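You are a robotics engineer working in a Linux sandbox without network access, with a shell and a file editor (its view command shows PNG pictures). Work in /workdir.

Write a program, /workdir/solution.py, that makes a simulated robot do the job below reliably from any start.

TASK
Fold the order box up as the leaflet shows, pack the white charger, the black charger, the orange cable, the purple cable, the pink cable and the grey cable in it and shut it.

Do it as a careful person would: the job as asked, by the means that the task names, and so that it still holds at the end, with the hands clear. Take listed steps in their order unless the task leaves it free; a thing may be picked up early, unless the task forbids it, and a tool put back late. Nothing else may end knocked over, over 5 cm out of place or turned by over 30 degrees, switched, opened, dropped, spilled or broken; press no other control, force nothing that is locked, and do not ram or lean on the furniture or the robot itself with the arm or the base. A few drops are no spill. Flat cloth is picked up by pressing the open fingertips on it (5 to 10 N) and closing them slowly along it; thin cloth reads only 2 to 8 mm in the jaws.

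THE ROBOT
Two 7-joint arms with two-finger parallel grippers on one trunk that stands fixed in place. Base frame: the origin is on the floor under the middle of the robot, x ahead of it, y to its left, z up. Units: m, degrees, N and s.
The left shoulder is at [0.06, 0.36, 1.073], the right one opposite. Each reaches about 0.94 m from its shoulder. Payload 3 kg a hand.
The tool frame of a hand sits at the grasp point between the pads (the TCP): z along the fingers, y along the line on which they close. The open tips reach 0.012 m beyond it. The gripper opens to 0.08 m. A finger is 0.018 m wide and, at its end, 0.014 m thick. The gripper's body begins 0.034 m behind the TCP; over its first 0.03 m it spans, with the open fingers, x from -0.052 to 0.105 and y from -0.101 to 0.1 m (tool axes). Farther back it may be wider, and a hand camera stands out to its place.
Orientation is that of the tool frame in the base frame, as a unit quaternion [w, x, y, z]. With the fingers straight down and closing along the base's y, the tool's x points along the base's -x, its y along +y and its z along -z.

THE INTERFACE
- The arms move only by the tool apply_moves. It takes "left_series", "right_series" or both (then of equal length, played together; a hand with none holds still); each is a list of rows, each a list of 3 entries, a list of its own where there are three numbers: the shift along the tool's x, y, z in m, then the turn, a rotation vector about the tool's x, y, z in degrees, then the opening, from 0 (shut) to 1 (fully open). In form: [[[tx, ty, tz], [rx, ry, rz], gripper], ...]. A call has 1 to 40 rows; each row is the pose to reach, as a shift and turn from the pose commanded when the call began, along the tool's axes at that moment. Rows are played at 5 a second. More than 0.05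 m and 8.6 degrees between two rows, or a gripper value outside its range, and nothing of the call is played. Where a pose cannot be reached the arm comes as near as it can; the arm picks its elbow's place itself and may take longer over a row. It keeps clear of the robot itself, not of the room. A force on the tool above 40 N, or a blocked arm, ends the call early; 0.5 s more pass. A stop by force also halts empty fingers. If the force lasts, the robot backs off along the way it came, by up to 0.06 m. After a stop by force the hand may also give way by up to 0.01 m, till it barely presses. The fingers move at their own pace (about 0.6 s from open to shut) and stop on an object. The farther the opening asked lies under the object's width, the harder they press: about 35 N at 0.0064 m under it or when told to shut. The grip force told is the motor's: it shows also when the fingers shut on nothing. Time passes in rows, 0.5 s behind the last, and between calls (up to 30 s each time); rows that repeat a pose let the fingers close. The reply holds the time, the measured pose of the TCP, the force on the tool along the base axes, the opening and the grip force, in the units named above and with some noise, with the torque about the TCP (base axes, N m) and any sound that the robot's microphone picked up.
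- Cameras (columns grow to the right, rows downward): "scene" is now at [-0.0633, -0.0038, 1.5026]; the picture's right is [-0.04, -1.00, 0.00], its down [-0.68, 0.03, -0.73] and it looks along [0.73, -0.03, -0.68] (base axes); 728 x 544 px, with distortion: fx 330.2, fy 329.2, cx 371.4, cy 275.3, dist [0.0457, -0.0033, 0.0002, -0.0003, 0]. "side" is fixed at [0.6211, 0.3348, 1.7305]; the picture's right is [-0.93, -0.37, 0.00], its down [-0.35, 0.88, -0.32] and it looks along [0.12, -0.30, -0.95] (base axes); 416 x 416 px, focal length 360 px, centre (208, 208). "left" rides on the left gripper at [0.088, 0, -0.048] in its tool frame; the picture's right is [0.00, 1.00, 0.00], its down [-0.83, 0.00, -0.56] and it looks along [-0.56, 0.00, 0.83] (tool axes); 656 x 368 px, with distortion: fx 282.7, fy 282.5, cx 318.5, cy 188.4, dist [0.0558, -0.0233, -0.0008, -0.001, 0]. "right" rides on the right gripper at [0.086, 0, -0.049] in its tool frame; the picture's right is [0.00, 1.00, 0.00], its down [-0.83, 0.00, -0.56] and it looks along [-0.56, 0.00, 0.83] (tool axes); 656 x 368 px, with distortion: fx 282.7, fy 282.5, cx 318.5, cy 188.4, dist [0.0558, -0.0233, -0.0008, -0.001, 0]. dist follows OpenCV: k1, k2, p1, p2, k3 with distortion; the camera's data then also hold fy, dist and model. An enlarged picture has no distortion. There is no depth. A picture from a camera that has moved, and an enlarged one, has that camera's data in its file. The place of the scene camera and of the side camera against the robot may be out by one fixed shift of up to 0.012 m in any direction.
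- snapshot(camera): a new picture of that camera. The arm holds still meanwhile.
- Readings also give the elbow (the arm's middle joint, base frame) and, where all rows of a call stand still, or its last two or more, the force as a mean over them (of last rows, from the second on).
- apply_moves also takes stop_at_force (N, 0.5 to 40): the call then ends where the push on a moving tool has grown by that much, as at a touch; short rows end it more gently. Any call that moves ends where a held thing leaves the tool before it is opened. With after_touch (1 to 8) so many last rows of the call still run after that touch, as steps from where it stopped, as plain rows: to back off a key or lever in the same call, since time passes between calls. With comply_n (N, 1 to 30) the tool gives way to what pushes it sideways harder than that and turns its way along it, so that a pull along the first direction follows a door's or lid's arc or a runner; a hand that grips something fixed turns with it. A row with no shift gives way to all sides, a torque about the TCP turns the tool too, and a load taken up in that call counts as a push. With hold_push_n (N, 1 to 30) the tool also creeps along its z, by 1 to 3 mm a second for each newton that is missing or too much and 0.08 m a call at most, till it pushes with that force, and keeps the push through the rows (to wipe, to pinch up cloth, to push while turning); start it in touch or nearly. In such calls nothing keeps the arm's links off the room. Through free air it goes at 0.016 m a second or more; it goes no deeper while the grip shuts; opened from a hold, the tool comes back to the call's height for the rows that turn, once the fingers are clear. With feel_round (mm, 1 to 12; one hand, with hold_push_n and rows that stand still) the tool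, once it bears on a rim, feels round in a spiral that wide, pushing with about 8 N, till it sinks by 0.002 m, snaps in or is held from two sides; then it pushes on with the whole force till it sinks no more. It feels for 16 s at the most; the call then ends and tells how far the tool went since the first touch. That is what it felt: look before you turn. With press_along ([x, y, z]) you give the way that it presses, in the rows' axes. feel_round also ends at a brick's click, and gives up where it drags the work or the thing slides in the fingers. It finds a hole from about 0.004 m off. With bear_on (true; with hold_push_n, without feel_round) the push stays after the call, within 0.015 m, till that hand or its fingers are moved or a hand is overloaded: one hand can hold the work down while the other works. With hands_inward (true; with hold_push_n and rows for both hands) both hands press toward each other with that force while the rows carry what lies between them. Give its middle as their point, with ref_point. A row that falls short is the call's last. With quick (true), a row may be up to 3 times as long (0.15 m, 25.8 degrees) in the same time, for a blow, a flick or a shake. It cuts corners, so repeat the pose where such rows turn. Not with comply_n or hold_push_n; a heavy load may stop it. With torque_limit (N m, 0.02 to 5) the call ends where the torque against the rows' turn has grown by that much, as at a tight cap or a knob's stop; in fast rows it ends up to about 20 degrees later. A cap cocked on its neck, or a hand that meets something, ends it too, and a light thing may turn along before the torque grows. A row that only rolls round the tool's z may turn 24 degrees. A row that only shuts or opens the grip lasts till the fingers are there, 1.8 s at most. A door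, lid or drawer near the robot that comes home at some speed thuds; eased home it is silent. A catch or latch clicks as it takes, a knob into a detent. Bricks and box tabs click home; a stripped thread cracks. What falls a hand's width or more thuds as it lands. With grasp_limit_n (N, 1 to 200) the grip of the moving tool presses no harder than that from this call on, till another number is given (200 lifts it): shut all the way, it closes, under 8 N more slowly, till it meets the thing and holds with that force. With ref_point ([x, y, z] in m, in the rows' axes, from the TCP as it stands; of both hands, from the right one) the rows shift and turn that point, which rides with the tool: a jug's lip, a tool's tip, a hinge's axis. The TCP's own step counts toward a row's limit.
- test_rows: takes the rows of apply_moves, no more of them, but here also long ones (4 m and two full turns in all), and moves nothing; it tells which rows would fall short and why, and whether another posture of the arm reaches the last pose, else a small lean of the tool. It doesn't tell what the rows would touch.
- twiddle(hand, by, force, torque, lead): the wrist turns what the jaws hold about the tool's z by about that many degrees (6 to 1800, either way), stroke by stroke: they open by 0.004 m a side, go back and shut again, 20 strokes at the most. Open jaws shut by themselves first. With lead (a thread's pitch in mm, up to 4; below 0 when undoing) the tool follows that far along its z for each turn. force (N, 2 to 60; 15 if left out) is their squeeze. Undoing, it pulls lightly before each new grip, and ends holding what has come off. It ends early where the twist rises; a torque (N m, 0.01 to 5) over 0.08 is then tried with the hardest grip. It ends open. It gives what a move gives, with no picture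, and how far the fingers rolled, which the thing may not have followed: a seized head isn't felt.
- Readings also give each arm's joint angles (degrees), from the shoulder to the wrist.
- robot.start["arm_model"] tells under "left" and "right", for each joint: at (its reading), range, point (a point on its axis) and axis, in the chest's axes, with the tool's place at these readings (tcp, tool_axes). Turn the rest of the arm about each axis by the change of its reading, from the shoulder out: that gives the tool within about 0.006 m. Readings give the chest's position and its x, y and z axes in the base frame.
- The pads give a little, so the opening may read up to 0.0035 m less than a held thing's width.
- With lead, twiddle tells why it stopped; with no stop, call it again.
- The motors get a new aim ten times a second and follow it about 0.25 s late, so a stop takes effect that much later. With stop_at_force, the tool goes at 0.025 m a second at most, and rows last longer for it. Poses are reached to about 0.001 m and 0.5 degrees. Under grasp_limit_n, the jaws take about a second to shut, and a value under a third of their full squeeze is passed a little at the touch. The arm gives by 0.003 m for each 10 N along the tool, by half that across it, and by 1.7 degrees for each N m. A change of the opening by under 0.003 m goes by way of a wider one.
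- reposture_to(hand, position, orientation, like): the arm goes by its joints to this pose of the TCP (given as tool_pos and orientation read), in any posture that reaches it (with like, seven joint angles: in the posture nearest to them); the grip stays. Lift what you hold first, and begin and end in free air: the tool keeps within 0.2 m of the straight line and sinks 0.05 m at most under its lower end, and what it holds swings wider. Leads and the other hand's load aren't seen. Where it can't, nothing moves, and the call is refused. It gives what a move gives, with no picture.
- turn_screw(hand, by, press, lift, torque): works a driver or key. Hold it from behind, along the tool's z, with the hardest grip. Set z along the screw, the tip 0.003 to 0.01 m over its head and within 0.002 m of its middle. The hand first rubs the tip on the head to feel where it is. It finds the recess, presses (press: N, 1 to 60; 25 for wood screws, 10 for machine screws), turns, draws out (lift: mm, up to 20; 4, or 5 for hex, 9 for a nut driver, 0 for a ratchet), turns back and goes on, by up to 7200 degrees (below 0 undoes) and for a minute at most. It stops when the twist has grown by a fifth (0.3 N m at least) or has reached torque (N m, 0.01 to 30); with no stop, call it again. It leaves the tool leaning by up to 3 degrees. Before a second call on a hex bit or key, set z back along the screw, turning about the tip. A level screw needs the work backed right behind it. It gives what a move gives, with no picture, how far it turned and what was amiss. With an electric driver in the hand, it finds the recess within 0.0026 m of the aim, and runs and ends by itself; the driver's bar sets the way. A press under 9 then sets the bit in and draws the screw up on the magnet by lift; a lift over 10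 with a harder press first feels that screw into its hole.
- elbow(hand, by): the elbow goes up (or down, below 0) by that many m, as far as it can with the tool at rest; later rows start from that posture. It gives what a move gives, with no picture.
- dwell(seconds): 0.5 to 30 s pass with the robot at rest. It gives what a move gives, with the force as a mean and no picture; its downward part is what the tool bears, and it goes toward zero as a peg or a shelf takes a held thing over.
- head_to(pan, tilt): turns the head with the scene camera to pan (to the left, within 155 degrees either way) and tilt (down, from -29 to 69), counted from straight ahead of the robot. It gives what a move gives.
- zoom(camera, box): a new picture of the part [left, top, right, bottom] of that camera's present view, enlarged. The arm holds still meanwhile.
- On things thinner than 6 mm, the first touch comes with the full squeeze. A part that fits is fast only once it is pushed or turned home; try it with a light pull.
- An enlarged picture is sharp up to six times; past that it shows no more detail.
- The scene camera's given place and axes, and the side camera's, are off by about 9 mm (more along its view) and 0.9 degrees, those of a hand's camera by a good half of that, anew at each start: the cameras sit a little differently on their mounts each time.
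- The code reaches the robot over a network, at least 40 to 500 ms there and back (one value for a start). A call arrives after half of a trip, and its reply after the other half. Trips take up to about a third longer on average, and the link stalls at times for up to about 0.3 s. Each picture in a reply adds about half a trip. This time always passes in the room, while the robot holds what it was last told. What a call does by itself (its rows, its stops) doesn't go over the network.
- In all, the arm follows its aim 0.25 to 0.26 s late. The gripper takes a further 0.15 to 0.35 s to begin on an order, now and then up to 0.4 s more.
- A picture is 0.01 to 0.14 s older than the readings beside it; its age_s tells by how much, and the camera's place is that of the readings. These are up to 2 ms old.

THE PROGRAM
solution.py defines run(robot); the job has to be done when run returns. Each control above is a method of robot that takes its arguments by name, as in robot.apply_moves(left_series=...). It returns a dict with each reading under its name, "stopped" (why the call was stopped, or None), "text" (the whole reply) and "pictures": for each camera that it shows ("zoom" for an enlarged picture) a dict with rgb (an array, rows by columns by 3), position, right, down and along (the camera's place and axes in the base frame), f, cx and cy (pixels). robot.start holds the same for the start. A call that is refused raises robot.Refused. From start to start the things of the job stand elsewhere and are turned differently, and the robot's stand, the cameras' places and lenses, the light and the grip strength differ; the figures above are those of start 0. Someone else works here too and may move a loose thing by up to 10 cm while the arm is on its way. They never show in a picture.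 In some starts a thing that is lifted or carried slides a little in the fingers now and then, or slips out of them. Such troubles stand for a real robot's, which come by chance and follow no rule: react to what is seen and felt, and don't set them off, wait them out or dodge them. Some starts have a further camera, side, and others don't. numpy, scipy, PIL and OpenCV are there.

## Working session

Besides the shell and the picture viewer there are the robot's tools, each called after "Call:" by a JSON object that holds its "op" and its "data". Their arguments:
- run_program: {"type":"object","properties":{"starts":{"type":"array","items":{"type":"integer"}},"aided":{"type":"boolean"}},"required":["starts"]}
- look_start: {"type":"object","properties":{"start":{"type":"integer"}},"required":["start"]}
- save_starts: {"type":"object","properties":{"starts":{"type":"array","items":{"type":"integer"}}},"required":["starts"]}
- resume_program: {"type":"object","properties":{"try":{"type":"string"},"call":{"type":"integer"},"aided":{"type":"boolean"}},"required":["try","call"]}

Start 0 reads:
time_s: 0.0
left_tool_pos: [0.5317, 0.1109, 0.9827]
left_orientation: [0.0, 0.0, 1.0, 0.0]
left_force: [-0.1, 0.2, -0.2]
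left_ft_torque: [-0.01, 0.0, -0.01]
left_finger_gap: 0.0799
left_grip_force: 0.0
left_joint angles: [23.2, 3.8, 4.7, 127.8, -0.4, 48.4, 28.1]
left_elbow: [0.1535, 0.3152, 1.3855]
right_tool_pos: [0.4503, -0.2529, 1.0542]
right_orientation: [0.0, 0.0, 1.0, 0.0]
right_force: [0.3, 0.6, 0.6]
right_ft_torque: [-0.02, 0.01, 0.0]
right_finger_gap: 0.0799
right_grip_force: 0.1
right_joint angles: [9.1, -24.0, 6.0, 146.0, 2.9, 58.0, 13.0]
right_elbow: [0.0037, -0.3627, 1.3966]
chest position: [0.0001, 0.0, 1.0729]
chest axes: [[1.0, 0.0, 0.0], [0.0, 1.0, 0.0], [0.0, 0.0, 1.0]]
head pan, tilt: [-2.2, 43.2]
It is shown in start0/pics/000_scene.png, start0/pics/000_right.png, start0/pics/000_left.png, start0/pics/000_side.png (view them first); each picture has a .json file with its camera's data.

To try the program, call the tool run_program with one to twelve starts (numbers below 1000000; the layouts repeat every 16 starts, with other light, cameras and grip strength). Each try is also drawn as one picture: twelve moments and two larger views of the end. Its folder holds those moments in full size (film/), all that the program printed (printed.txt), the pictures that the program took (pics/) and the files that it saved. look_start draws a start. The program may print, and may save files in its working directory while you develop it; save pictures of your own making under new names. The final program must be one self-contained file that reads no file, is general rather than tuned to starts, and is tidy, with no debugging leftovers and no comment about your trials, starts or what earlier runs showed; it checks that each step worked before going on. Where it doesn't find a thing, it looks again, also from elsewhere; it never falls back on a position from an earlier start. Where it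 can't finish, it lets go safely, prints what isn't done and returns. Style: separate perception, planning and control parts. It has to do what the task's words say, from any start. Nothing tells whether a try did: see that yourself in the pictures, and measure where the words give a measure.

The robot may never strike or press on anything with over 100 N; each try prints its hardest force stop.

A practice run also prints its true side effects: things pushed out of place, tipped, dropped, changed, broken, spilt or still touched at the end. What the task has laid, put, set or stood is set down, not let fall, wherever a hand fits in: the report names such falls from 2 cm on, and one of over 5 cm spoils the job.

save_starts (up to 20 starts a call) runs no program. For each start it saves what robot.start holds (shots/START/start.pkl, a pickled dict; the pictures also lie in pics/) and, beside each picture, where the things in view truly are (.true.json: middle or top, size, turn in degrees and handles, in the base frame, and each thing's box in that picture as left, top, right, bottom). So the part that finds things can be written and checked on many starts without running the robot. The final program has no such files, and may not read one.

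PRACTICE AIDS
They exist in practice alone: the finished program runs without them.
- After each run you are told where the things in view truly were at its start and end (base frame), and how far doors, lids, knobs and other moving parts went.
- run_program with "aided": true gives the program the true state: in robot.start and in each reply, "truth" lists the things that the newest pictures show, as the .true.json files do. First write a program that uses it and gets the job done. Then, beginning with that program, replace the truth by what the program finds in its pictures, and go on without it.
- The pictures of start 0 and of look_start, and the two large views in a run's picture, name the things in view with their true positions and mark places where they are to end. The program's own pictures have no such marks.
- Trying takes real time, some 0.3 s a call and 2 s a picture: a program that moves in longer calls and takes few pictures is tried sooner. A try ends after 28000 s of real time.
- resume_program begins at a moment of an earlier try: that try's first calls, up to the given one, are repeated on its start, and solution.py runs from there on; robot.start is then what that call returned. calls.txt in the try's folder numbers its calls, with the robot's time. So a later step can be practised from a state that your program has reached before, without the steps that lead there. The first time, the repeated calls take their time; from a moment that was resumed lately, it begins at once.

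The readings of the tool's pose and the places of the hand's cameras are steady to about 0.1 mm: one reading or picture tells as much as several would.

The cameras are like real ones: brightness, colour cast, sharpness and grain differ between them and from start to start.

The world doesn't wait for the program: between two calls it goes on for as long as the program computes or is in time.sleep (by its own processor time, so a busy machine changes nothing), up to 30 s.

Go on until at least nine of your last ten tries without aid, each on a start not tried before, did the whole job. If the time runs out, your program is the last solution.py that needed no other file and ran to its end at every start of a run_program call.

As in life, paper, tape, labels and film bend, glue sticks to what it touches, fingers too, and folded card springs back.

```bash
cd /workdir && ls -laR . | head -50 && cat start0/pics/*.json; nproc; free -g
```

```text
.:
total 16
drwxr-xr-x  4 agent agent 4096 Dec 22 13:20 .
drwxr-xr-x 22 root  root  4096 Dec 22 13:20 ..
drwxr-xr-x  2 agent agent 4096 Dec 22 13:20 pics
drwxr-xr-x  3 agent agent 4096 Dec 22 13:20 start0

./pics:
total 8
drwxr-xr-x 2 agent agent 4096 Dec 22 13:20 .
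drwxr-xr-x 4 agent agent 4096 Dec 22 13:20 ..

./start0:
total 12
drwxr-xr-x 3 agent agent 4096 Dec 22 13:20 .
drwxr-xr-x 4 agent agent 4096 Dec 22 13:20 ..
drwxr-xr-x 2 agent agent 4096 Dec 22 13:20 pics

./start0/pics:
total 1372
drwxr-xr-x 2 agent agent   4096 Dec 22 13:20 .
drwxr-xr-x 3 agent agent   4096 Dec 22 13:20 ..
-rw-r--r-- 1 agent agent    272 Jan  1  1970 000_left.json
-rw-r--r-- 1 agent agent 306026 Jan  1  1970 000_left.png
-rw-r--r-- 1 agent agent    277 Jan  1  1970 000_right.json
-rw-r--r-- 1 agent agent 306751 Jan  1  1970 000_right.png
-rw-r--r-- 1 agent agent    280 Jan  1  1970 000_scene.json
-rw-r--r-- 1 agent agent 488776 Jan  1  1970 000_scene.png
-rw-r--r-- 1 agent agent    199 Jan  1  1970 000_side.json
-rw-r--r-- 1 agent agent 272738 Jan  1  1970 000_side.png
{"position": [0.4437, 0.111, 1.0314], "right": [0.0013, 1.0, -0.0], "down": [0.8268, -0.0011, 0.5624], "along": [0.5624, -0.0007, -0.8268], "f": 282.7, "cx": 318.5, "cy": 188.4, "fy": 282.5, "dist": [0.0558, -0.0233, -0.0008, -0.001, 0], "model": "radial", "age_s": 0.127}{"position": [0.3648, -0.2519, 1.1037], "right": [0.0018, 1.0, -0.0001], "down": [0.8268, -0.0014, 0.5625], "along": [0.5625, -0.0011, -0.8268], "f": 282.7, "cx": 318.5, "cy": 188.4, "fy": 282.5, "dist": [0.0558, -0.0233, -0.0008, -0.001, 0], "model": "radial", "age_s": 0.107}{"position": [-0.0633, -0.0038, 1.5026], "right": [-0.0376, -0.9993, 0.0], "down": [-0.6839, 0.0257, -0.7291], "along": [0.7286, -0.0274, -0.6844], "f": 330.2, "cx": 371.4, "cy": 275.3, "fy": 329.2, "dist": [0.0457, -0.0033, 0.0002, -0.0003, 0], "model": "radial", "age_s": 0.099}{"position": [0.6211, 0.3348, 1.7305], "right": [-0.9283, -0.3719, 0.0], "down": [-0.3526, 0.8801, -0.3178], "along": [0.1182, -0.2951, -0.9481], "f": 359.5, "cx": 208.0, "cy":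 208.0, "age_s": 0.126}2
               total        used        free      shared  buff/cache   available
Mem:               3           0           3           0           0           3
Swap:              0           0           0
```

View /workdir/start0/pics/000_scene.png

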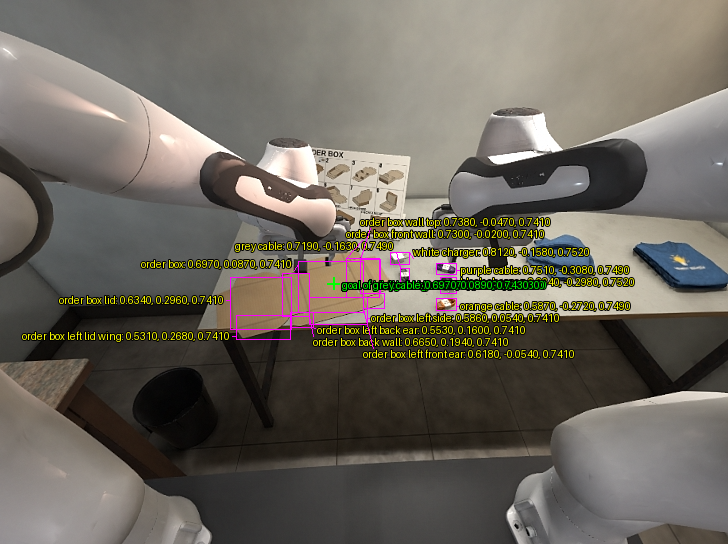

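View /workdir/start0/pics/000_right.png

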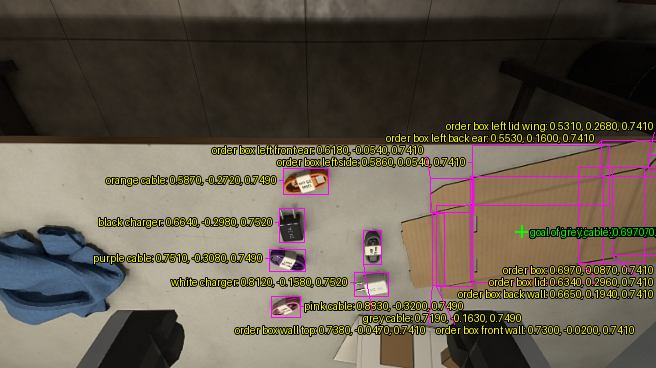

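View /workdir/start0/pics/000_left.png

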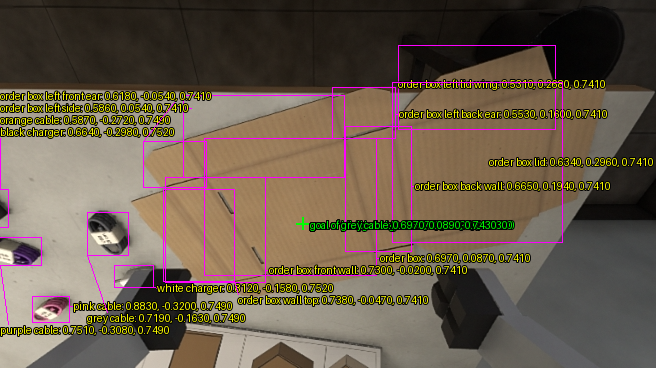

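View /workdir/start0/pics/000_side.png

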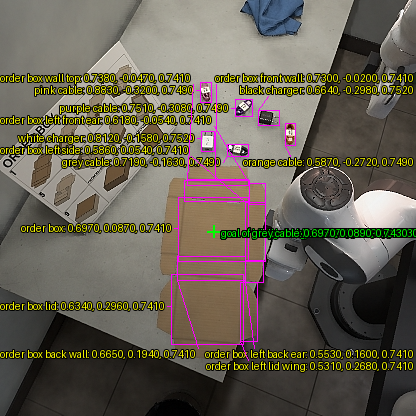

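Call:
{"op": "save_starts", "data": {"starts": [0,1,2,3,4,5,6,7,8,9,10,11,12,13,14,15]}}

```text
shots/0: start.pkl, pics/000_scene.true.json, pics/000_right.true.json, pics/000_left.true.json, pics/000_side.true.json
shots/1: start.pkl, pics/000_scene.true.json, pics/000_right.true.json, pics/000_left.true.json, pics/000_side.true.json
shots/2: start.pkl, pics/000_scene.true.json, pics/000_right.true.json, pics/000_left.true.json, pics/000_side.true.json
shots/3: start.pkl, pics/000_scene.true.json, pics/000_right.true.json, pics/000_left.true.json, pics/000_side.true.json
shots/4: start.pkl, pics/000_scene.true.json, pics/000_right.true.json, pics/000_left.true.json, pics/000_side.true.json
shots/5: start.pkl, pics/000_scene.true.json, pics/000_right.true.json, pics/000_left.true.json, pics/000_side.true.json
shots/6: start.pkl, pics/000_scene.true.json, pics/000_right.true.json, pics/000_left.true.json, pics/000_side.true.json
shots/7: start.pkl, pics/000_scene.true.json, pics/000_right.true.json, pics/000_left.true.json, pics/000_side.true.json
shots/8: start.pkl, pics/000_scene.true.json, pics/000_right.true.json, pics/000_left.true.json, pics/000_side.true.json
shots/9: start.pkl, pics/000_scene.true.json, pics/000_right.true.json, pics/000_left.true.json, pics/000_side.true.json
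shots/10: start.pkl, pics/000_scene.true.json, pics/000_right.true.json, pics/000_left.true.json, pics/000_side.true.json
shots/11: start.pkl, pics/000_scene.true.json, pics/000_right.true.json, pics/000_left.true.json, pics/000_side.true.json
shots/12: start.pkl, pics/000_scene.true.json, pics/000_right.true.json, pics/000_left.true.json, pics/000_side.true.json
shots/13: start.pkl, pics/000_scene.true.json, pics/000_right.true.json, pics/000_left.true.json, pics/000_side.true.json
shots/14: start.pkl, pics/000_scene.true.json, pics/000_right.true.json, pics/000_left.true.json, pics/000_side.true.json
shots/15: start.pkl, pics/000_scene.true.json, pics/000_right.true.json, pics/000_left.true.json, pics/000_side.true.json
```

```bash
cd /workdir && ls shots/0/pics; cat shots/0/pics/000_side.true.json; echo; python3 -c "
import pickle
d=pickle.load(open('shots/0/start.pkl','rb'))
for k,v in d.items():
    if k=='pictures':
        for c,p in v.items():
            print(c,{a:(b if a!='rgb' else b.shape) for a,b in p.items()})
    else: print(k,v)
"; python3 -V; python3 -c "import cv2,scipy,numpy;print(cv2.__version__,scipy.__version__,numpy.__version__)"; pip list 2>/dev/null
```

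```text
000_left.json
000_left.png
000_left.true.json
000_right.json
000_right.png
000_right.true.json
000_scene.json
000_scene.png
000_scene.true.json
000_side.json
000_side.png
000_side.true.json
{"time_s": 0.0, "things": [{"name": "order box", "centre": [0.697, 0.087, 0.741], "size": [0.183, 0.173, 0.003], "yaw": 17.0, "tilt": 0, "foot_top_z": [0.74, 0.743], "box": [178, 197, 248, 261]}, {"name": "white charger", "centre": [0.812, -0.158, 0.752], "size": [0.059, 0.034, 0.024], "yaw": -73.0, "tilt": 0, "foot_top_z": [0.74, 0.764], "box": [201, 131, 214, 151]}, {"name": "order box inside", "top": [0.697, 0.089, 0.743], "size": [0.156, 0.136], "yaw": 17.0}, {"name": "black charger", "centre": [0.664, -0.298, 0.752], "size": [0.059, 0.034, 0.024], "yaw": -172.0, "tilt": 0, "foot_top_z": [0.74, 0.764], "box": [258, 110, 279, 125]}, {"name": "orange cable", "centre": [0.587, -0.272, 0.749], "size": [0.066, 0.027, 0.018], "yaw": -72.0, "tilt": 0, "foot_top_z": [0.74, 0.758], "box": [285, 123, 295, 145]}, {"name": "purple cable", "centre": [0.751, -0.308, 0.749], "size": [0.066, 0.027, 0.018], "yaw": 64.0, "tilt": 0, "foot_top_z": [0.74, 0.758], "box": [235, 99, 252, 116]}, {"name": "pink cable", "centre": [0.883, -0.32, 0.749], "size": [0.066, 0.027, 0.018], "yaw": 123.0, "tilt": 0, "foot_top_z": [0.74, 0.758], "box": [200, 82, 211, 102]}, {"name": "grey cable", "centre": [0.719, -0.163, 0.749], "size": [0.066, 0.027, 0.018], "yaw": -174.0, "tilt": 0, "foot_top_z": [0.74, 0.758], "box": [227, 144, 248, 156]}, {"name": "order box left back ear", "centre": [0.553, 0.16, 0.741], "handles": [[0.557, 0.183, 0.741]], "moves": "turns", "axis": [0.96, 0.29, 0.0], "pivot": [0.561, 0.133, 0.741], "now": 0.0, "shut_open": [90.0, 0.0], "box": [245, 260, 263, 282]}, {"name": "order box left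 side", "centre": [0.586, 0.054, 0.741], "moves": "turns", "axis": [-0.29, 0.96, 0.0], "pivot": [0.61, 0.061, 0.741], "now": 0.0, "shut_open": [90.0, 0.0], "box": [245, 202, 265, 261]}, {"name": "order box back wall", "centre": [0.665, 0.194, 0.741], "moves": "turns", "axis": [0.96, 0.29, 0.0], "pivot": [0.672, 0.17, 0.741], "now": -0.0, "shut_open": [90.0, 0.0], "box": [177, 256, 245, 280]}, {"name": "order box left lid wing", "centre": [0.531, 0.268, 0.741], "handles": [[0.514, 0.275, 0.741]], "moves": "turns", "axis": [-0.29, 0.96, 0.0], "pivot": [0.551, 0.271, 0.741], "now": 0.0, "shut_open": [90.0, 0.0], "box": [240, 282, 257, 341]}, {"name": "order box left front ear", "centre": [0.618, -0.054, 0.741], "handles": [[0.635, -0.073, 0.741]], "moves": "turns", "axis": [-0.96, -0.29, 0.0], "pivot": [0.609, -0.026, 0.741], "now": -0.0, "shut_open": [90.0, 0.0], "box": [249, 183, 265, 204]}, {"name": "order box lid", "centre": [0.634, 0.296, 0.741], "moves": "turns", "axis": [0.96, 0.29, 0.0], "pivot": [0.658, 0.218, 0.741], "now": 0.0, "shut_open": [90.0, 0.0], "box": [171, 274, 243, 344]}, {"name": "order box front wall", "centre": [0.73, -0.02, 0.741], "moves": "turns", "axis": [-0.96, -0.29, 0.0], "pivot": [0.722, 0.005, 0.741], "now": -0.0, "shut_open": [90.0, 0.0], "box": [184, 180, 249, 201]}, {"name": "order box wall top", "centre": [0.738, -0.047, 0.741], "moves": "turns", "axis": [-0.96, -0.29, 0.0], "pivot": [0.737, -0.043, 0.741], "now": -0.0, "shut_open": [90.0, 0.0], "box": [187, 179, 248, 185]}]}
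stopped None
text time_s: 0.0
left_tool_pos: [0.5317, 0.1109, 0.9827]
left_orientation: [0.0, 0.0, 1.0, 0.0]
left_force: [-0.1, 0.2, -0.2]
left_ft_torque: [-0.01, 0.0, -0.01]
left_finger_gap: 0.0799
left_grip_force: 0.0
left_joint angles: [23.2, 3.8, 4.7, 127.8, -0.4, 48.4, 28.1]
left_elbow: [0.1535, 0.3152, 1.3855]
right_tool_pos: [0.4503, -0.2529, 1.0542]
right_orientation: [0.0, 0.0, 1.0, 0.0]
right_force: [0.3, 0.6, 0.6]
right_ft_torque: [-0.02, 0.01, 0.0]
right_finger_gap: 0.0799
right_grip_force: 0.1
right_joint angles: [9.1, -24.0, 6.0, 146.0, 2.9, 58.0, 13.0]
right_elbow: [0.0037, -0.3627, 1.3966]
chest position: [0.0001, 0.0, 1.0729]
chest axes: [[1.0, 0.0, 0.0], [0.0, 1.0, 0.0], [0.0, 0.0, 1.0]]
head pan, tilt: [-2.2, 43.2]
time_s 0.0
left_tool_pos [0.5317, 0.1109, 0.9827]
left_orientation [0.0, 0.0, 1.0, 0.0]
left_force [-0.1, 0.2, -0.2]
left_ft_torque [-0.01, 0.0, -0.01]
left_finger_gap 0.0799
left_grip_force 0.0
left_joint angles [23.2, 3.8, 4.7, 127.8, -0.4, 48.4, 28.1]
left_elbow [0.1535, 0.3152, 1.3855]
right_tool_pos [0.4503, -0.2529, 1.0542]
right_orientation [0.0, 0.0, 1.0, 0.0]
right_force [0.3, 0.6, 0.6]
right_ft_torque [-0.02, 0.01, 0.0]
right_finger_gap 0.0799
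right_grip_force 0.1
right_joint angles [9.1, -24.0, 6.0, 146.0, 2.9, 58.0, 13.0]
right_elbow [0.0037, -0.3627, 1.3966]
chest position [0.0001, 0.0, 1.0729]
chest axes [[1.0, 0.0, 0.0], [0.0, 1.0, 0.0], [0.0, 0.0, 1.0]]
head pan, tilt [-2.2, 43.2]
scene {'position': array([-0.0633, -0.0038,  1.5026]), 'right': array([-0.0376, -0.9993,  0.    ]), 'down': array([-0.6839,  0.0257, -0.7291]), 'along': array([ 0.7286, -0.0274, -0.6844]), 'f': 330.2, 'cx': 371.4, 'cy': 275.3, 'fy': 329.2, 'dist': array([ 0.0457, -0.0033,  0.0002, -0.0003,  0.    ]), 'model': 'radial', 'age_s': 0.099, 'rgb': (544, 728, 3)}
right {'position': array([ 0.3648, -0.2519,  1.1037]), 'right': array([ 1.8e-03,  1.0e+00, -1.0e-04]), 'down': array([ 0.8268, -0.0014,  0.5625]), 'along': array([ 0.5625, -0.0011, -0.8268]), 'f': 282.7, 'cx': 318.5, 'cy': 188.4, 'fy': 282.5, 'dist': array([ 0.0558, -0.0233, -0.0008, -0.001 ,  0.    ]), 'model': 'radial', 'age_s': 0.107, 'rgb': (368, 656, 3)}
left {'position': array([0.4437, 0.111 , 1.0314]), 'right': array([ 0.0013,  1.    , -0.    ]), 'down': array([ 0.8268, -0.0011,  0.5624]), 'along': array([ 5.624e-01, -7.000e-04, -8.268e-01]), 'f': 282.7, 'cx': 318.5, 'cy': 188.4, 'fy': 282.5, 'dist': array([ 0.0558, -0.0233, -0.0008, -0.001 ,  0.    ]), 'model': 'radial', 'age_s': 0.127, 'rgb': (368, 656, 3)}
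side {'position': array([0.6211, 0.3348, 1.7305]), 'right': array([-0.9283, -0.3719,  0.    ]), 'down': array([-0.3526,  0.8801, -0.3178]), 'along': array([ 0.1182, -0.2951, -0.9481]), 'f': 359.5, 'cx': 208.0, 'cy': 208.0, 'age_s': 0.126, 'rgb': (416, 416, 3)}
arm_model {'left': {'at': [23.21, 3.82, 4.66, 127.77, -0.42, 48.42, 28.13], 'range': [[-164.0, 164.0], [-99.0, 99.0], [-164.0, 164.0], [6.0, 174.0], [-164.0, 164.0], [-33.0, 179.0], [-209.0, 119.0]], 'point': [[0.06, 0.36, 0.0], [0.06, 0.36, 0.0], [0.0794, 0.3517, 0.3153], [0.1521, 0.3132, 0.3098], [0.454, 0.1525, 0.1167], [0.454, 0.1525, 0.1167], [0.5316, 0.111, 0.0097]], 'axis': [[0.0, 0.0, -1.0], [0.3941, 0.9191, 0.0], [-0.0613, 0.0263, -0.9978], [0.4673, 0.8841, -0.0054], [-0.6596, 0.3527, 0.6637], [0.4715, 0.8819, 0.0], [0.0, 0.0, 1.0]], 'slides': [False, False, False, False, False, False, False], 'tcp': [0.5316, 0.111, -0.0903], 'tool_axes': [[-1.0, 0.0, 0.0], [0.0, 1.0, 0.0], [0.0, 0.0, -1.0]]}, 'right': {'at': [9.1, -24.03, 5.96, 145.96, 2.86, 57.98, 13.03], 'range': [[-164.0, 164.0], [-99.0, 99.0], [-164.0, 164.0], [6.0, 174.0], [-164.0, 164.0], [-33.0, 179.0], [-209.0, 119.0]], 'point': [[0.06, -0.36, 0.0], [0.06, -0.36, 0.0], [-0.067, -0.3803, 0.2886], [0.0056, -0.36, 0.322], [0.3645, -0.2728, 0.1883], [0.3645, -0.2728, 0.1883], [0.4502, -0.2529, 0.0813]], 'axis': [[0.0, 0.0, 1.0], [-0.1581, 0.9874, 0.0], [-0.402, -0.0644, 0.9134], [-0.2509, 0.9671, -0.0423], [0.8261, 0.1911, -0.5301], [-0.2254, 0.9743, 0.0001], [0.0, 0.0001, -1.0]], 'slides': [False, False, False, False, False, False, False], 'tcp': [0.4502, -0.2529, -0.0187], 'tool_axes': [[-1.0, 0.0001, 0.0], [0.0001, 1.0, 0.0001], [0.0, 0.0001, -1.0]]}}
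Python 3.13.15
4.12.0 1.16.1 2.3.5
```

```bash
cd /workdir && python3 -c "
from PIL import Image
W=Image.new('RGB',(416*4,416*4))
for i in range(16):
    W.paste(Image.open(f'shots/{i}/pics/000_side.png'),(416*(i%4),416*(i//4)))
W.save('pics/sides.png')
"
```

```text
(no output)
```

View /workdir/pics/sides.png

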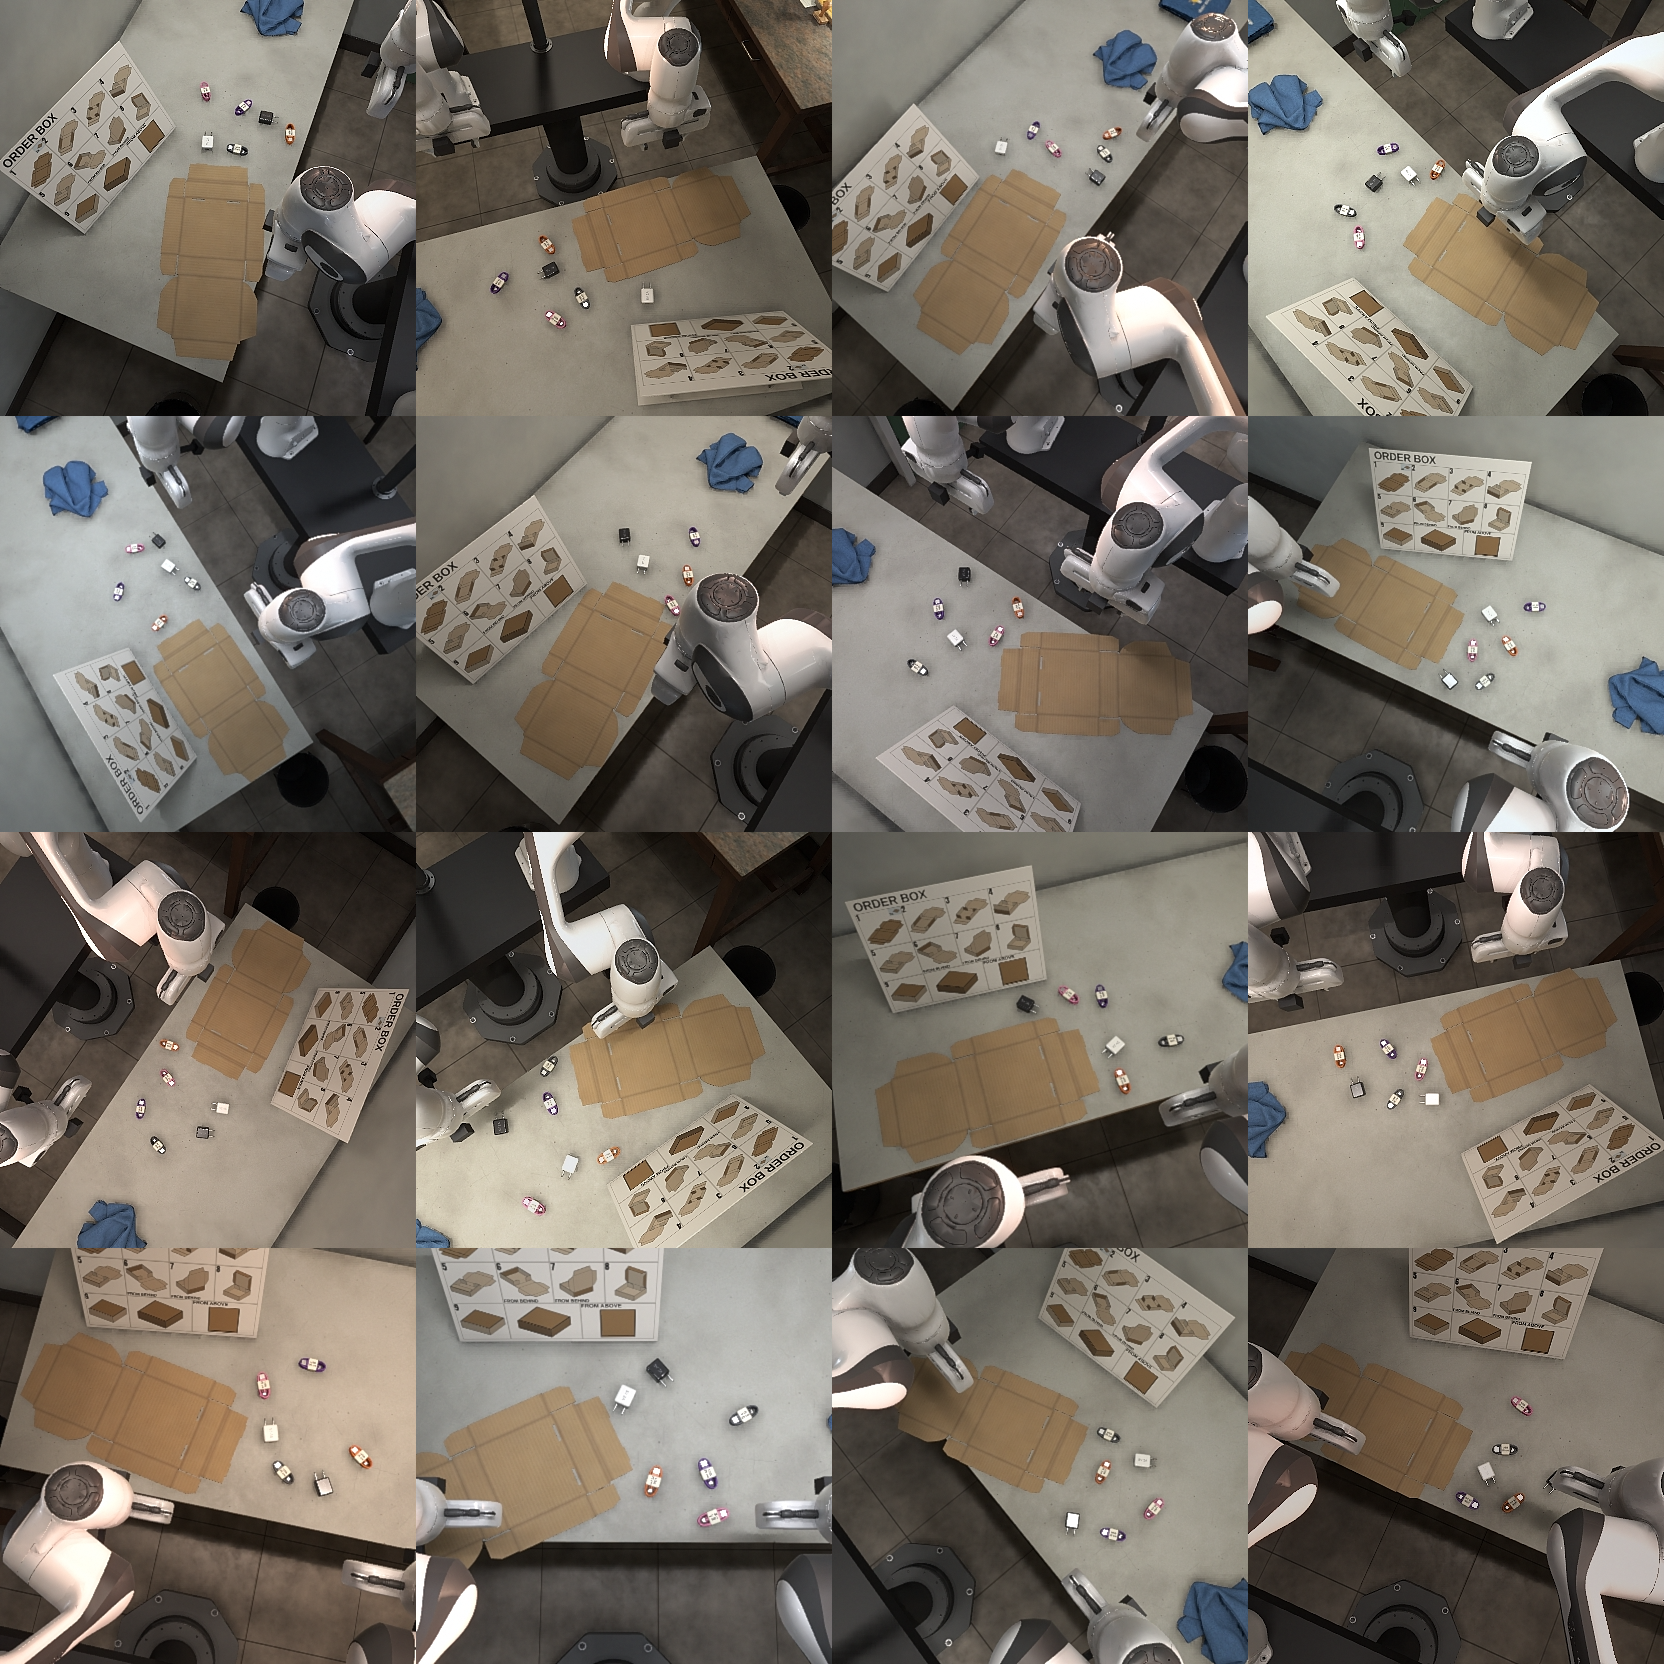

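```bash
cd /workdir && python3 -c "
import json,glob,pickle
names=set()
for i in range(16):
    T={}
    for f in glob.glob(f'shots/{i}/pics/*.true.json'):
        for t in json.load(open(f))['things']: T[t['name']]=t
    names|=set(T)
    d=pickle.load(open(f'shots/{i}/start.pkl','rb'))
    b=T['order box']
    print(i,b['centre'],b['size'],b['yaw'],T['order box inside']['size'],d['chest position'],d['left_tool_pos'],d['right_tool_pos'],d['head pan, tilt'])
    print('   ',[(n[:3],T[n]['centre'][:2],T[n]['yaw']) for n in T if 'box' not in n])
print(names)
"
cat > solution.py <<'EOF'
import numpy as np
from PIL import Image
def run(robot):
    r=robot.reposture_to(hand='left',position=[0.45,0.45,1.1],orientation=[0,0,1,0])
    r=robot.head_to(pan=5,tilt=32)
    r=robot.snapshot(camera='scene')
    r=robot.zoom(camera='scene',box=[290,200,460,330])
    r=robot.zoom(camera='scene',box=[290,200,380,270])
    r=robot.zoom(camera='side',box=[140,155,290,365])
    r=robot.zoom(camera='side',box=[155,160,275,280])
    r=robot.zoom(camera='side',box=[150,250,270,370])
    print(r['text'])
    print(r.get('truth'))
    r=robot.reposture_to(hand='left',position=[0.72,0.1,1.05],orientation=[0.2588,0,0.9659,0])
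    print(r['text'])
    r=robot.snapshot(camera='left')
    print(r['text'])
    r=robot.zoom(camera='left',box=[128,0,528,368])
    for k,p in r['pictures'].items(): print(k,{a:(b if a!='rgb' else b.shape) for a,b in p.items()})
EOF
```

```text
0 [0.697, 0.087, 0.741] [0.183, 0.173, 0.003] 17.0 [0.156, 0.136] [0.0001, 0.0, 1.0729] [0.5317, 0.1109, 0.9827] [0.4503, -0.2529, 1.0542] [-2.2, 43.2]
    [('whi', [0.812, -0.158], -73.0), ('bla', [0.664, -0.298], -172.0), ('ora', [0.587, -0.272], -72.0), ('pur', [0.751, -0.308], 64.0), ('pin', [0.883, -0.32], 123.0), ('gre', [0.719, -0.163], -174.0)]
1 [0.669, 0.149, 0.741] [0.183, 0.173, 0.003] 2.0 [0.156, 0.136] [-0.0001, 0.0002, 1.0731] [0.5729, 0.2269, 1.0257] [0.4483, -0.263, 1.0239] [2.2, 43.6]
    [('whi', [0.869, 0.11], 164.0), ('bla', [0.734, -0.145], -77.0), ('ora', [0.653, -0.133], -156.0), ('pur', [0.727, -0.284], -46.0), ('pin', [0.868, -0.15], 40.0), ('gre', [0.833, -0.068], -165.0)]
2 [0.726, 0.013, 0.741] [0.183, 0.173, 0.003] 8.0 [0.156, 0.136] [-0.0001, 0.0001, 1.073] [0.4827, 0.0498, 1.032] [0.5518, -0.4063, 0.9994] [-15.6, 43.4]
    [('whi', [0.91, -0.201], -64.0), ('bla', [0.62, -0.296], -2.0), ('ora', [0.661, -0.453], -118.0), ('pur', [0.867, -0.306], -79.0), ('pin', [0.776, -0.293], 168.0), ('gre', [0.639, -0.378], 163.0)]
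3 [0.667, 0.199, 0.741] [0.183, 0.173, 0.003] 15.0 [0.156, 0.136] [0.0, -0.0, 1.073] [0.608, 0.1847, 0.9731] [0.5536, -0.2771, 1.0235] [6.9, 46.3]
    [('whi', [0.649, -0.103], 89.0), ('bla', [0.734, -0.161], -172.0), ('ora', [0.575, -0.068], 19.0), ('pur', [0.64, -0.221], -27.0), ('pin', [0.874, -0.061], -123.0), ('gre', [0.856, -0.151], -60.0)]
4 [0.72, 0.254, 0.741] [0.183, 0.173, 0.003] 3.0 [0.156, 0.136] [-0.0, 0.0001, 1.0729] [0.5249, 0.2137, 1.0504] [0.5489, -0.2338, 1.0718] [-4.7, 46.7]
    [('whi', [0.635, -0.139], 113.0), ('bla', [0.625, -0.252], -76.0), ('ora', [0.765, 0.004], -164.0), ('pur', [0.829, -0.16], -136.0), ('pin', [0.707, -0.265], 157.0), ('gre', [0.6, -0.055], 114.0)]
5 [0.711, 0.138, 0.741] [0.183, 0.173, 0.003] 10.0 [0.156, 0.136] [0.0001, 0.0001, 1.073] [0.5073, 0.134, 1.063] [0.5552, -0.3639, 1.0699] [-1.3, 42.4]
    [('whi', [0.789, -0.126], 116.0), ('bla', [0.889, -0.17], 133.0), ('ora', [0.663, -0.181], 133.0), ('pur', [0.722, -0.305], -42.0), ('pin', [0.644, -0.074], -25.0), ('gre', [0.588, -0.163], 80.0)]
6 [0.689, 0.225, 0.741] [0.183, 0.173, 0.003] 32.0 [0.156, 0.136] [0.0001, -0.0, 1.0728] [0.5538, 0.1924, 1.0518] [0.5325, -0.2128, 1.0482] [3.7, 43.1]
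    [('whi', [0.772, -0.1], 76.0), ('bla', [0.606, -0.207], 35.0), ('ora', [0.592, -0.018], -131.0), ('pur', [0.728, -0.208], 46.0), ('pin', [0.698, -0.019], 5.0), ('gre', [0.897, -0.146], -89.0)]
7 [0.724, 0.103, 0.741] [0.183, 0.173, 0.003] -4.0 [0.156, 0.136] [0.0001, 0.0, 1.073] [0.6403, 0.2383, 1.0234] [0.5014, -0.366, 1.0479] [0.6, 44.4]
    [('whi', [0.82, -0.169], -121.0), ('bla', [0.598, -0.127], 66.0), ('ora', [0.76, -0.253], -125.0), ('pur', [0.902, -0.278], 115.0), ('pin', [0.703, -0.159], -160.0), ('gre', [0.635, -0.227], -28.0)]
8 [0.739, 0.256, 0.741] [0.183, 0.173, 0.003] 6.0 [0.156, 0.136] [-0.0001, -0.0, 1.0728] [0.5733, 0.2338, 1.0703] [0.5153, -0.209, 1.0255] [7.0, 45.7]
    [('whi', [0.845, -0.028], -156.0), ('bla', [0.852, -0.122], 28.0), ('ora', [0.593, 0.049], -165.0), ('pur', [0.633, -0.176], -63.0), ('pin', [0.649, -0.044], 163.0), ('gre', [0.745, -0.242], 165.0)]
9 [0.695, 0.227, 0.741] [0.183, 0.173, 0.003] -22.0 [0.156, 0.136] [0.0001, -0.0001, 1.0729] [0.6249, 0.242, 0.9772] [0.5996, -0.1867, 0.98] [6.6, 45.1]
    [('whi', [0.816, -0.101], -56.0), ('bla', [0.613, -0.188], 154.0), ('ora', [0.852, 0.0], 84.0), ('pur', [0.648, -0.05], 171.0), ('pin', [0.841, -0.229], 25.0), ('gre', [0.561, 0.004], 110.0)]
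10 [0.681, -0.045, 0.741] [0.183, 0.173, 0.003] 0.0 [0.156, 0.136] [-0.0002, -0.0001, 1.0729] [0.4092, 0.0334, 1.0772] [0.4603, -0.346, 1.0342] [-10.1, 43.5]
    [('whi', [0.688, -0.299], 118.0), ('bla', [0.863, -0.127], -135.0), ('ora', [0.602, -0.295], -178.0), ('pur', [0.838, -0.322], 174.0), ('pin', [0.866, -0.239], -148.0), ('gre', [0.668, -0.451], 83.0)]
11 [0.707, 0.194, 0.741] [0.183, 0.173, 0.003] 10.0 [0.156, 0.136] [-0.0, -0.0, 1.0731] [0.5315, 0.228, 0.9798] [0.5469, -0.2414, 1.0571] [0.1, 43.5]
    [('whi', [0.827, -0.046], -102.0), ('bla', [0.751, -0.24], -174.0), ('ora', [0.655, -0.274], -1.0), ('pur', [0.663, -0.134], 25.0), ('pin', [0.739, -0.051], -28.0), ('gre', [0.807, -0.14], 133.0)]
12 [0.716, 0.138, 0.741] [0.183, 0.173, 0.003] -11.0 [0.156, 0.136] [-0.0, -0.0002, 1.0729] [0.5013, 0.141, 0.9866] [0.4701, -0.3308, 1.0778] [-2.6, 42.4]
    [('whi', [0.743, -0.122], 16.0), ('bla', [0.644, -0.263], 28.0), ('ora', [0.723, -0.342], -127.0), ('pur', [0.923, -0.193], -92.0), ('pin', [0.848, -0.086], -160.0), ('gre', [0.65, -0.171], -129.0)]
13 [0.679, 0.165, 0.741] [0.183, 0.173, 0.003] 25.0 [0.156, 0.136] [0.0001, 0.0001, 1.073] [0.5775, 0.2561, 0.9746] [0.5767, -0.3072, 1.0181] [-1.4, 44.0]
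    [('whi', [0.825, -0.024], 155.0), ('bla', [0.883, -0.102], -139.0), ('ora', [0.657, -0.086], 162.0), ('pur', [0.673, -0.197], -159.0), ('pin', [0.586, -0.206], 110.0), ('gre', [0.796, -0.274], -61.0)]
14 [0.689, 0.154, 0.741] [0.183, 0.173, 0.003] 26.0 [0.156, 0.136] [-0.0001, -0.0001, 1.073] [0.6346, 0.2737, 1.0429] [0.5659, -0.2889, 1.0574] [-4.8, 46.3]
    [('whi', [0.901, -0.146], -48.0), ('bla', [0.646, -0.146], -139.0), ('ora', [0.798, -0.096], -156.0), ('pur', [0.71, -0.232], -53.0), ('pin', [0.835, -0.251], -173.0), ('gre', [0.875, -0.031], -66.0)]
15 [0.673, 0.236, 0.741] [0.183, 0.173, 0.003] -3.0 [0.156, 0.136] [-0.0001, -0.0, 1.0731] [0.5663, 0.2788, 1.0813] [0.6495, -0.2326, 1.0514] [6.6, 44.9]
    [('whi', [0.658, -0.037], -133.0), ('bla', [0.706, -0.199], 160.0), ('ora', [0.619, -0.123], 150.0), ('pur', [0.578, -0.016], 82.0), ('pin', [0.86, -0.05], -108.0), ('gre', [0.736, -0.054], -68.0)]
{'grey cable', 'order box back wall', 'order box right side', 'order box lid flap', 'black charger', 'order box right lid wing', 'order box lid', 'order box wall top', 'order box left lid wing', 'order box', 'order box front wall', 'orange cable', 'white charger', 'purple cable', 'order box left back ear', 'pink cable', 'order box right back ear', 'order box left front ear', 'order box inside', 'order box left side', 'order box inner wall'}
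```

Call:
{"op": "run_program", "data": {"starts": [0], "aided": true}}

```text
start 0: the program ran to its end; ended at 7 s after 11 calls; force stops 0; side effects: none; picture: runs/002_start0/film.png
truly, at the start (base frame, m): order box middle [0.697, 0.087, 0.741], turned 17.0 degrees; white charger middle [0.812, -0.158, 0.752], turned -73.0 degrees; order box inside top [0.697, 0.089, 0.743], turned 17.0 degrees; black charger middle [0.664, -0.298, 0.752], turned -172.0 degrees; orange cable middle [0.587, -0.272, 0.749], turned -72.0 degrees; purple cable middle [0.751, -0.308, 0.749], turned 64.0 degrees; pink cable middle [0.883, -0.32, 0.749], turned 123.0 degrees; grey cable middle [0.719, -0.163, 0.749], turned -174.0 degrees; order box left back ear middle [0.553, 0.16, 0.741], turned to 0.0 degrees (shut 90.0, open 0.0); order box left side middle [0.586, 0.054, 0.741], turned to 0.0 degrees (shut 90.0, open 0.0); order box back wall middle [0.665, 0.194, 0.741], turned to -0.0 degrees (shut 90.0, open 0.0); order box left lid wing middle [0.531, 0.268, 0.741], turned to 0.0 degrees (shut 90.0, open 0.0); order box left front ear middle [0.618, -0.054, 0.741], turned to -0.0 degrees (shut 90.0, open 0.0); order box lid middle [0.634, 0.296, 0.741], turned to 0.0 degrees (shut 90.0, open 0.0); order box front wall middle [0.73, -0.02, 0.741], turned to -0.0 degrees (shut 90.0, open 0.0); order box wall top middle [0.738, -0.047, 0.741], turned to -0.0 degrees (shut 90.0, open 0.0)
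truly, at the end (base frame, m): order box middle [0.697, 0.087, 0.741], turned 17.0 degrees; white charger middle [0.812, -0.158, 0.752], turned -73.0 degrees; order box inside top [0.697, 0.089, 0.743], turned 17.0 degrees; black charger middle [0.664, -0.298, 0.752], turned -172.0 degrees; orange cable middle [0.587, -0.272, 0.749], turned -72.0 degrees; purple cable middle [0.751, -0.308, 0.749], turned 64.0 degrees; pink cable middle [0.883, -0.32, 0.749], turned 123.0 degrees; grey cable middle [0.719, -0.163, 0.749], turned -174.0 degrees; order box right side middle [0.809, 0.121, 0.741], turned to 0.0 degrees (shut 90.0, open 0.0); order box back wall middle [0.665, 0.194, 0.741], turned to -0.0 degrees (shut 90.0, open 0.0); order box front wall middle [0.73, -0.02, 0.741], turned to -0.0 degrees (shut 90.0, open 0.0); order box right back ear middle [0.776, 0.228, 0.741], turned to 0.0 degrees (shut 90.0, open 0.0); order box left side middle [0.586, 0.054, 0.741], turned to 0.0 degrees (shut 90.0, open 0.0); order box wall top middle [0.738, -0.047, 0.741], turned to -0.0 degrees (shut 90.0, open 0.0); order box right front ear middle [0.841, 0.014, 0.741], turned to -0.0 degrees (shut 90.0, open 0.0); order box left back ear middle [0.553, 0.16, 0.741], turned to 0.0 degrees (shut 90.0, open 0.0)
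truly, parts that move: order box left back ear turns from 90 (shut) to 0 (open) degrees: 0 at the start, 0 to 0 on the way, 0 at the end; order box left side turns from 90 (shut) to 0 (open) degrees: 0 at the start, 0 to 0 on the way, 0 at the end; order box back wall turns from 90 (shut) to 0 (open) degrees: -0 at the start, -0 to -0 on the way, -0 at the end; order box left lid wing turns from 90 (shut) to 0 (open) degrees: 0 at the start, 0 to 0 on the way, 0 at the end; order box left front ear turns from 90 (shut) to 0 (open) degrees: -0 at the start, -0 to -0 on the way, -0 at the end; order box lid turns from 90 (shut) to 0 (open) degrees: 0 at the start, 0 to 0 on the way, 0 at the end; order box front wall turns from 90 (shut) to 0 (open) degrees: -0 at the start, -0 to -0 on the way, -0 at the end; order box wall top turns from 90 (shut) to 0 (open) degrees: -0 at the start, -0 to -0 on the way, -0 at the end
, 'size': [0.059, 0.034, 0.024], 'yaw': -172.0, 'tilt': 0, 'foot_top_z': [0.74, 0.764]}, {'name': 'orange cable', 'centre': [0.587, -0.272, 0.749], 'size': [0.066, 0.027, 0.018], 'yaw': -72.0, 'tilt': 0, 'foot_top_z': [0.74, 0.758]}, {'name': 'purple cable', 'centre': [0.751, -0.308, 0.749], 'size': [0.066, 0.027, 0.018], 'yaw': 64.0, 'tilt': 0, 'foot_top_z': [0.74, 0.758]}, {'name': 'pink cable', 'centre': [0.883, -0.32, 0.749], 'size': [0.066, 0.027, 0.018], 'yaw': 123.0, 'tilt': 0, 'foot_top_z': [0.74, 0.758]}, {'name': 'grey cable', 'centre': [0.719, -0.163, 0.749], 'size': [0.066, 0.027, 0.018], 'yaw': -174.0, 'tilt': 0, 'foot_top_z': [0.74, 0.758]}, {'name': 'order box lid flap', 'centre': [0.604, 0.394, 0.741], 'handles': [[0.6, 0.407, 0.741]], 'moves': 'turns', 'axis': [0.96, 0.29, 0.0], 'pivot': [0.61, 0.374, 0.741], 'now': 0.0, 'shut_open': [90.0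, 0.0]}, {'name': 'order box left front ear', 'centre': [0.618, -0.054, 0.741], 'handles': [[0.635, -0.073, 0.741]], 'moves': 'turns', 'axis': [-0.96, -0.29, 0.0], 'pivot': [0.609, -0.026, 0.741], 'now': -0.0, 'shut_open': [90.0, 0.0]}, {'name': 'order box left lid wing', 'centre': [0.531, 0.268, 0.741], 'handles': [[0.514, 0.275, 0.741]], 'moves': 'turns', 'axis': [-0.29, 0.96, 0.0], 'pivot': [0.551, 0.271, 0.741], 'now': 0.0, 'shut_open': [90.0, 0.0]}, {'name': 'order box lid', 'centre': [0.634, 0.296, 0.741], 'moves': 'turns', 'axis': [0.96, 0.29, 0.0], 'pivot': [0.658, 0.218, 0.741], 'now': 0.0, 'shut_open': [90.0, 0.0]}]
time_s: 6.6
left_tool_pos: [0.72, 0.1012, 1.0504]
left_orientation: [0.259, 0.0, 0.966, 0.0]
left_force: [0.5, 0.1, -0.8]
left_ft_torque: [0.0, -0.02, -0.01]
left_finger_gap: 0.0799
left_grip_force: 0.0
left_joint angles: [31.1, 18.1, -9.6, 107.4, -17.6, 27.9, 36.3]
left_elbow: [0.2197, 0.28, 1.3465]
right_tool_pos: [0.4503, -0.2529, 1.0542]
right_orientation: [0.0, 0.0, 1.0, 0.0]
right_force: [0.1, 0.0, 0.5]
right_ft_torque: [0.03, 0.01, 0.02]
right_finger_gap: 0.0799
right_grip_force: 0.1
right_joint angles: [9.1, -24.0, 6.0, 145.9, 2.9, 58.0, 13.0]
right_elbow: [0.0037, -0.3627, 1.3966]
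chest position: [0.0001, -0.0001, 1.0729]
chest axes: [[1.0, 0.0, 0.0], [0.0, 1.0, 0.0], [0.0, 0.0, 1.0]]
head pan, tilt: [4.9, 32.1]
taken
zoom {'position': array([0.62  , 0.1014, 1.0489]), 'right': array([ 1.2e-03,  1.0e+00, -7.0e-04]), 'down': array([0.435 , 0.    , 0.9005]), 'along': array([ 0.9005, -0.0013, -0.435 ]), 'f': 291.7, 'cx': 318.2, 'cy': 190.4, 'age_s': 0.098, 'rgb': (373, 656, 3)}
```

```bash
cd /workdir && ls -R runs/002_start0; cat runs/002_start0/calls.txt; head -c 3000 runs/002_start0/printed.txt
```

```text
runs/002_start0:
calls.txt
film
film.png
pics
printed.txt
solution.py

runs/002_start0/film:
00_0s.png
01_0s.png
02_0s.png
03_3s.png
04_3s.png
05_3s.png
06_3s.png
07_3s.png
08_3s.png
09_7s.png
10_7s.png
11_7s.png

runs/002_start0/pics:
000_left.json
000_left.png
000_right.json
000_right.png
000_scene.json
000_scene.png
000_side.json
000_side.png
003_scene.json
003_scene.png
004_zoom.json
004_zoom.png
005_zoom.json
005_zoom.png
006_zoom.json
006_zoom.png
007_zoom.json
007_zoom.png
008_zoom.json
008_zoom.png
010_left.json
010_left.png
011_zoom.json
011_zoom.png
1 1.8 s reposture_to
2 3.0 s head_to
3 3.1 s snapshot
4 3.2 s zoom
5 3.4 s zoom
6 3.5 s zoom
7 3.6 s zoom
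8 3.7 s zoom
9 6.6 s reposture_to
10 6.7 s snapshot
11 6.8 s zoom
3.47 times; it has an f, cx and cy of its own
[{'name': 'order box', 'centre': [0.697, 0.087, 0.741], 'size': [0.183, 0.173, 0.003], 'yaw': 17.0, 'tilt': 0, 'foot_top_z': [0.74, 0.743]}, {'name': 'white charger', 'centre': [0.812, -0.158, 0.752], 'size': [0.059, 0.034, 0.024], 'yaw': -73.0, 'tilt': 0, 'foot_top_z': [0.74, 0.764]}, {'name': 'order box inside', 'top': [0.697, 0.089, 0.743], 'size': [0.156, 0.136], 'yaw': 17.0}, {'name': 'black charger', 'centre': [0.664, -0.298, 0.752], 'size': [0.059, 0.034, 0.024], 'yaw': -172.0, 'tilt': 0, 'foot_top_z': [0.74, 0.764]}, {'name': 'orange cable', 'centre': [0.587, -0.272, 0.749], 'size': [0.066, 0.027, 0.018], 'yaw': -72.0, 'tilt': 0, 'foot_top_z': [0.74, 0.758]}, {'name': 'purple cable', 'centre': [0.751, -0.308, 0.749], 'size': [0.066, 0.027, 0.018], 'yaw': 64.0, 'tilt': 0, 'foot_top_z': [0.74, 0.758]}, {'name': 'pink cable', 'centre': [0.883, -0.32, 0.749], 'size': [0.066, 0.027, 0.018], 'yaw': 123.0, 'tilt': 0, 'foot_top_z': [0.74, 0.758]}, {'name': 'grey cable', 'centre': [0.719, -0.163, 0.749], 'size': [0.066, 0.027, 0.018], 'yaw': -174.0, 'tilt': 0, 'foot_top_z': [0.74, 0.758]}, {'name': 'order box lid flap', 'centre': [0.604, 0.394, 0.741], 'handles': [[0.6, 0.407, 0.741]], 'moves': 'turns', 'axis': [0.96, 0.29, 0.0], 'pivot': [0.61, 0.374, 0.741], 'now': 0.0, 'shut_open': [90.0, 0.0]}, {'name': 'order box left front ear', 'centre': [0.618, -0.054, 0.741], 'handles': [[0.635, -0.073, 0.741]], 'moves': 'turns', 'axis': [-0.96, -0.29, 0.0], 'pivot': [0.609, -0.026, 0.741], 'now': -0.0, 'shut_open': [90.0, 0.0]}, {'name': 'order box left lid wing', 'centre': [0.531, 0.268, 0.741], 'handles': [[0.514, 0.275, 0.741]], 'moves': 'turns', 'axis': [-0.29, 0.96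, 0.0], 'pivot': [0.551, 0.271, 0.741], 'now': 0.0, 'shut_open': [90.0, 0.0]}, {'name': 'order box lid', 'centre': [0.634, 0.296, 0.741], 'moves': 'turns', 'axis': [0.96, 0.29, 0.0], 'pivot': [0.658, 0.218, 0.741], 'now': 0.0, 'shut_open': [90.0, 0.0]}]
time_s: 6.6
left_tool_pos: [0.72, 0.1012, 1.0504]
left_orientation: [0.259, 0.0, 0.966, 0.0]
left_force: [0.5, 0.1, -0.8]
left_ft_torque: [0.0, -0.02, -0.01]
left_finger_gap: 0.0799
left_grip_force: 0.0
left_joint angles: [31.1, 18.1, -9.6, 107.4, -17.6, 27.9, 36.3]
left_elbow: [0.2197, 0.28, 1.3465]
right_tool_pos: [0.4503, -0.2529, 1.0542]
right_orientation: [0.0, 0.0, 1.0, 0.0]
right_force: [0.1, 0.0, 0.5]
right_ft_torque: [0.03, 0.01, 0.02]
right_finger_gap: 0.0799
right_grip_force: 0.1
right_joint angles: [9.1, -24.0, 6.0, 145.9, 2.9, 58.0, 13.0]
right_elbow: [0.0037, -0.3627, 1.3966]
chest position: [0.0001, -0.0001, 1.0729]
chest axes: [[1.0, 0.0, 0.0], [0.0, 1.0, 0.0], [0.0, 0.0, 1.0]]
head pan, tilt: [4.9, 32.1]
taken
zoom {'position': array([0.62  , 0.1014, 1.0489]), 'right': array([ 1.2e-03,  1.0e+00, -7.0e-04]), 'down': array([0.435 , 0.    , 0.9005]), 'along': array([ 0.9005, -0.0013, -0.435 ]), 'f': 291.7, 'cx': 318.2, 'cy': 190.4, 'age_s': 0.098, 'rgb': (373, 656, 3)}
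```

```bash
cd /workdir && python3 -c "
from PIL import Image
im=Image.open('runs/002_start0/pics/010_left.png').rotate(180).resize((1312,736),Image.LANCZOS); im.save('pics/a.png')"
```

```text
(no output)
```

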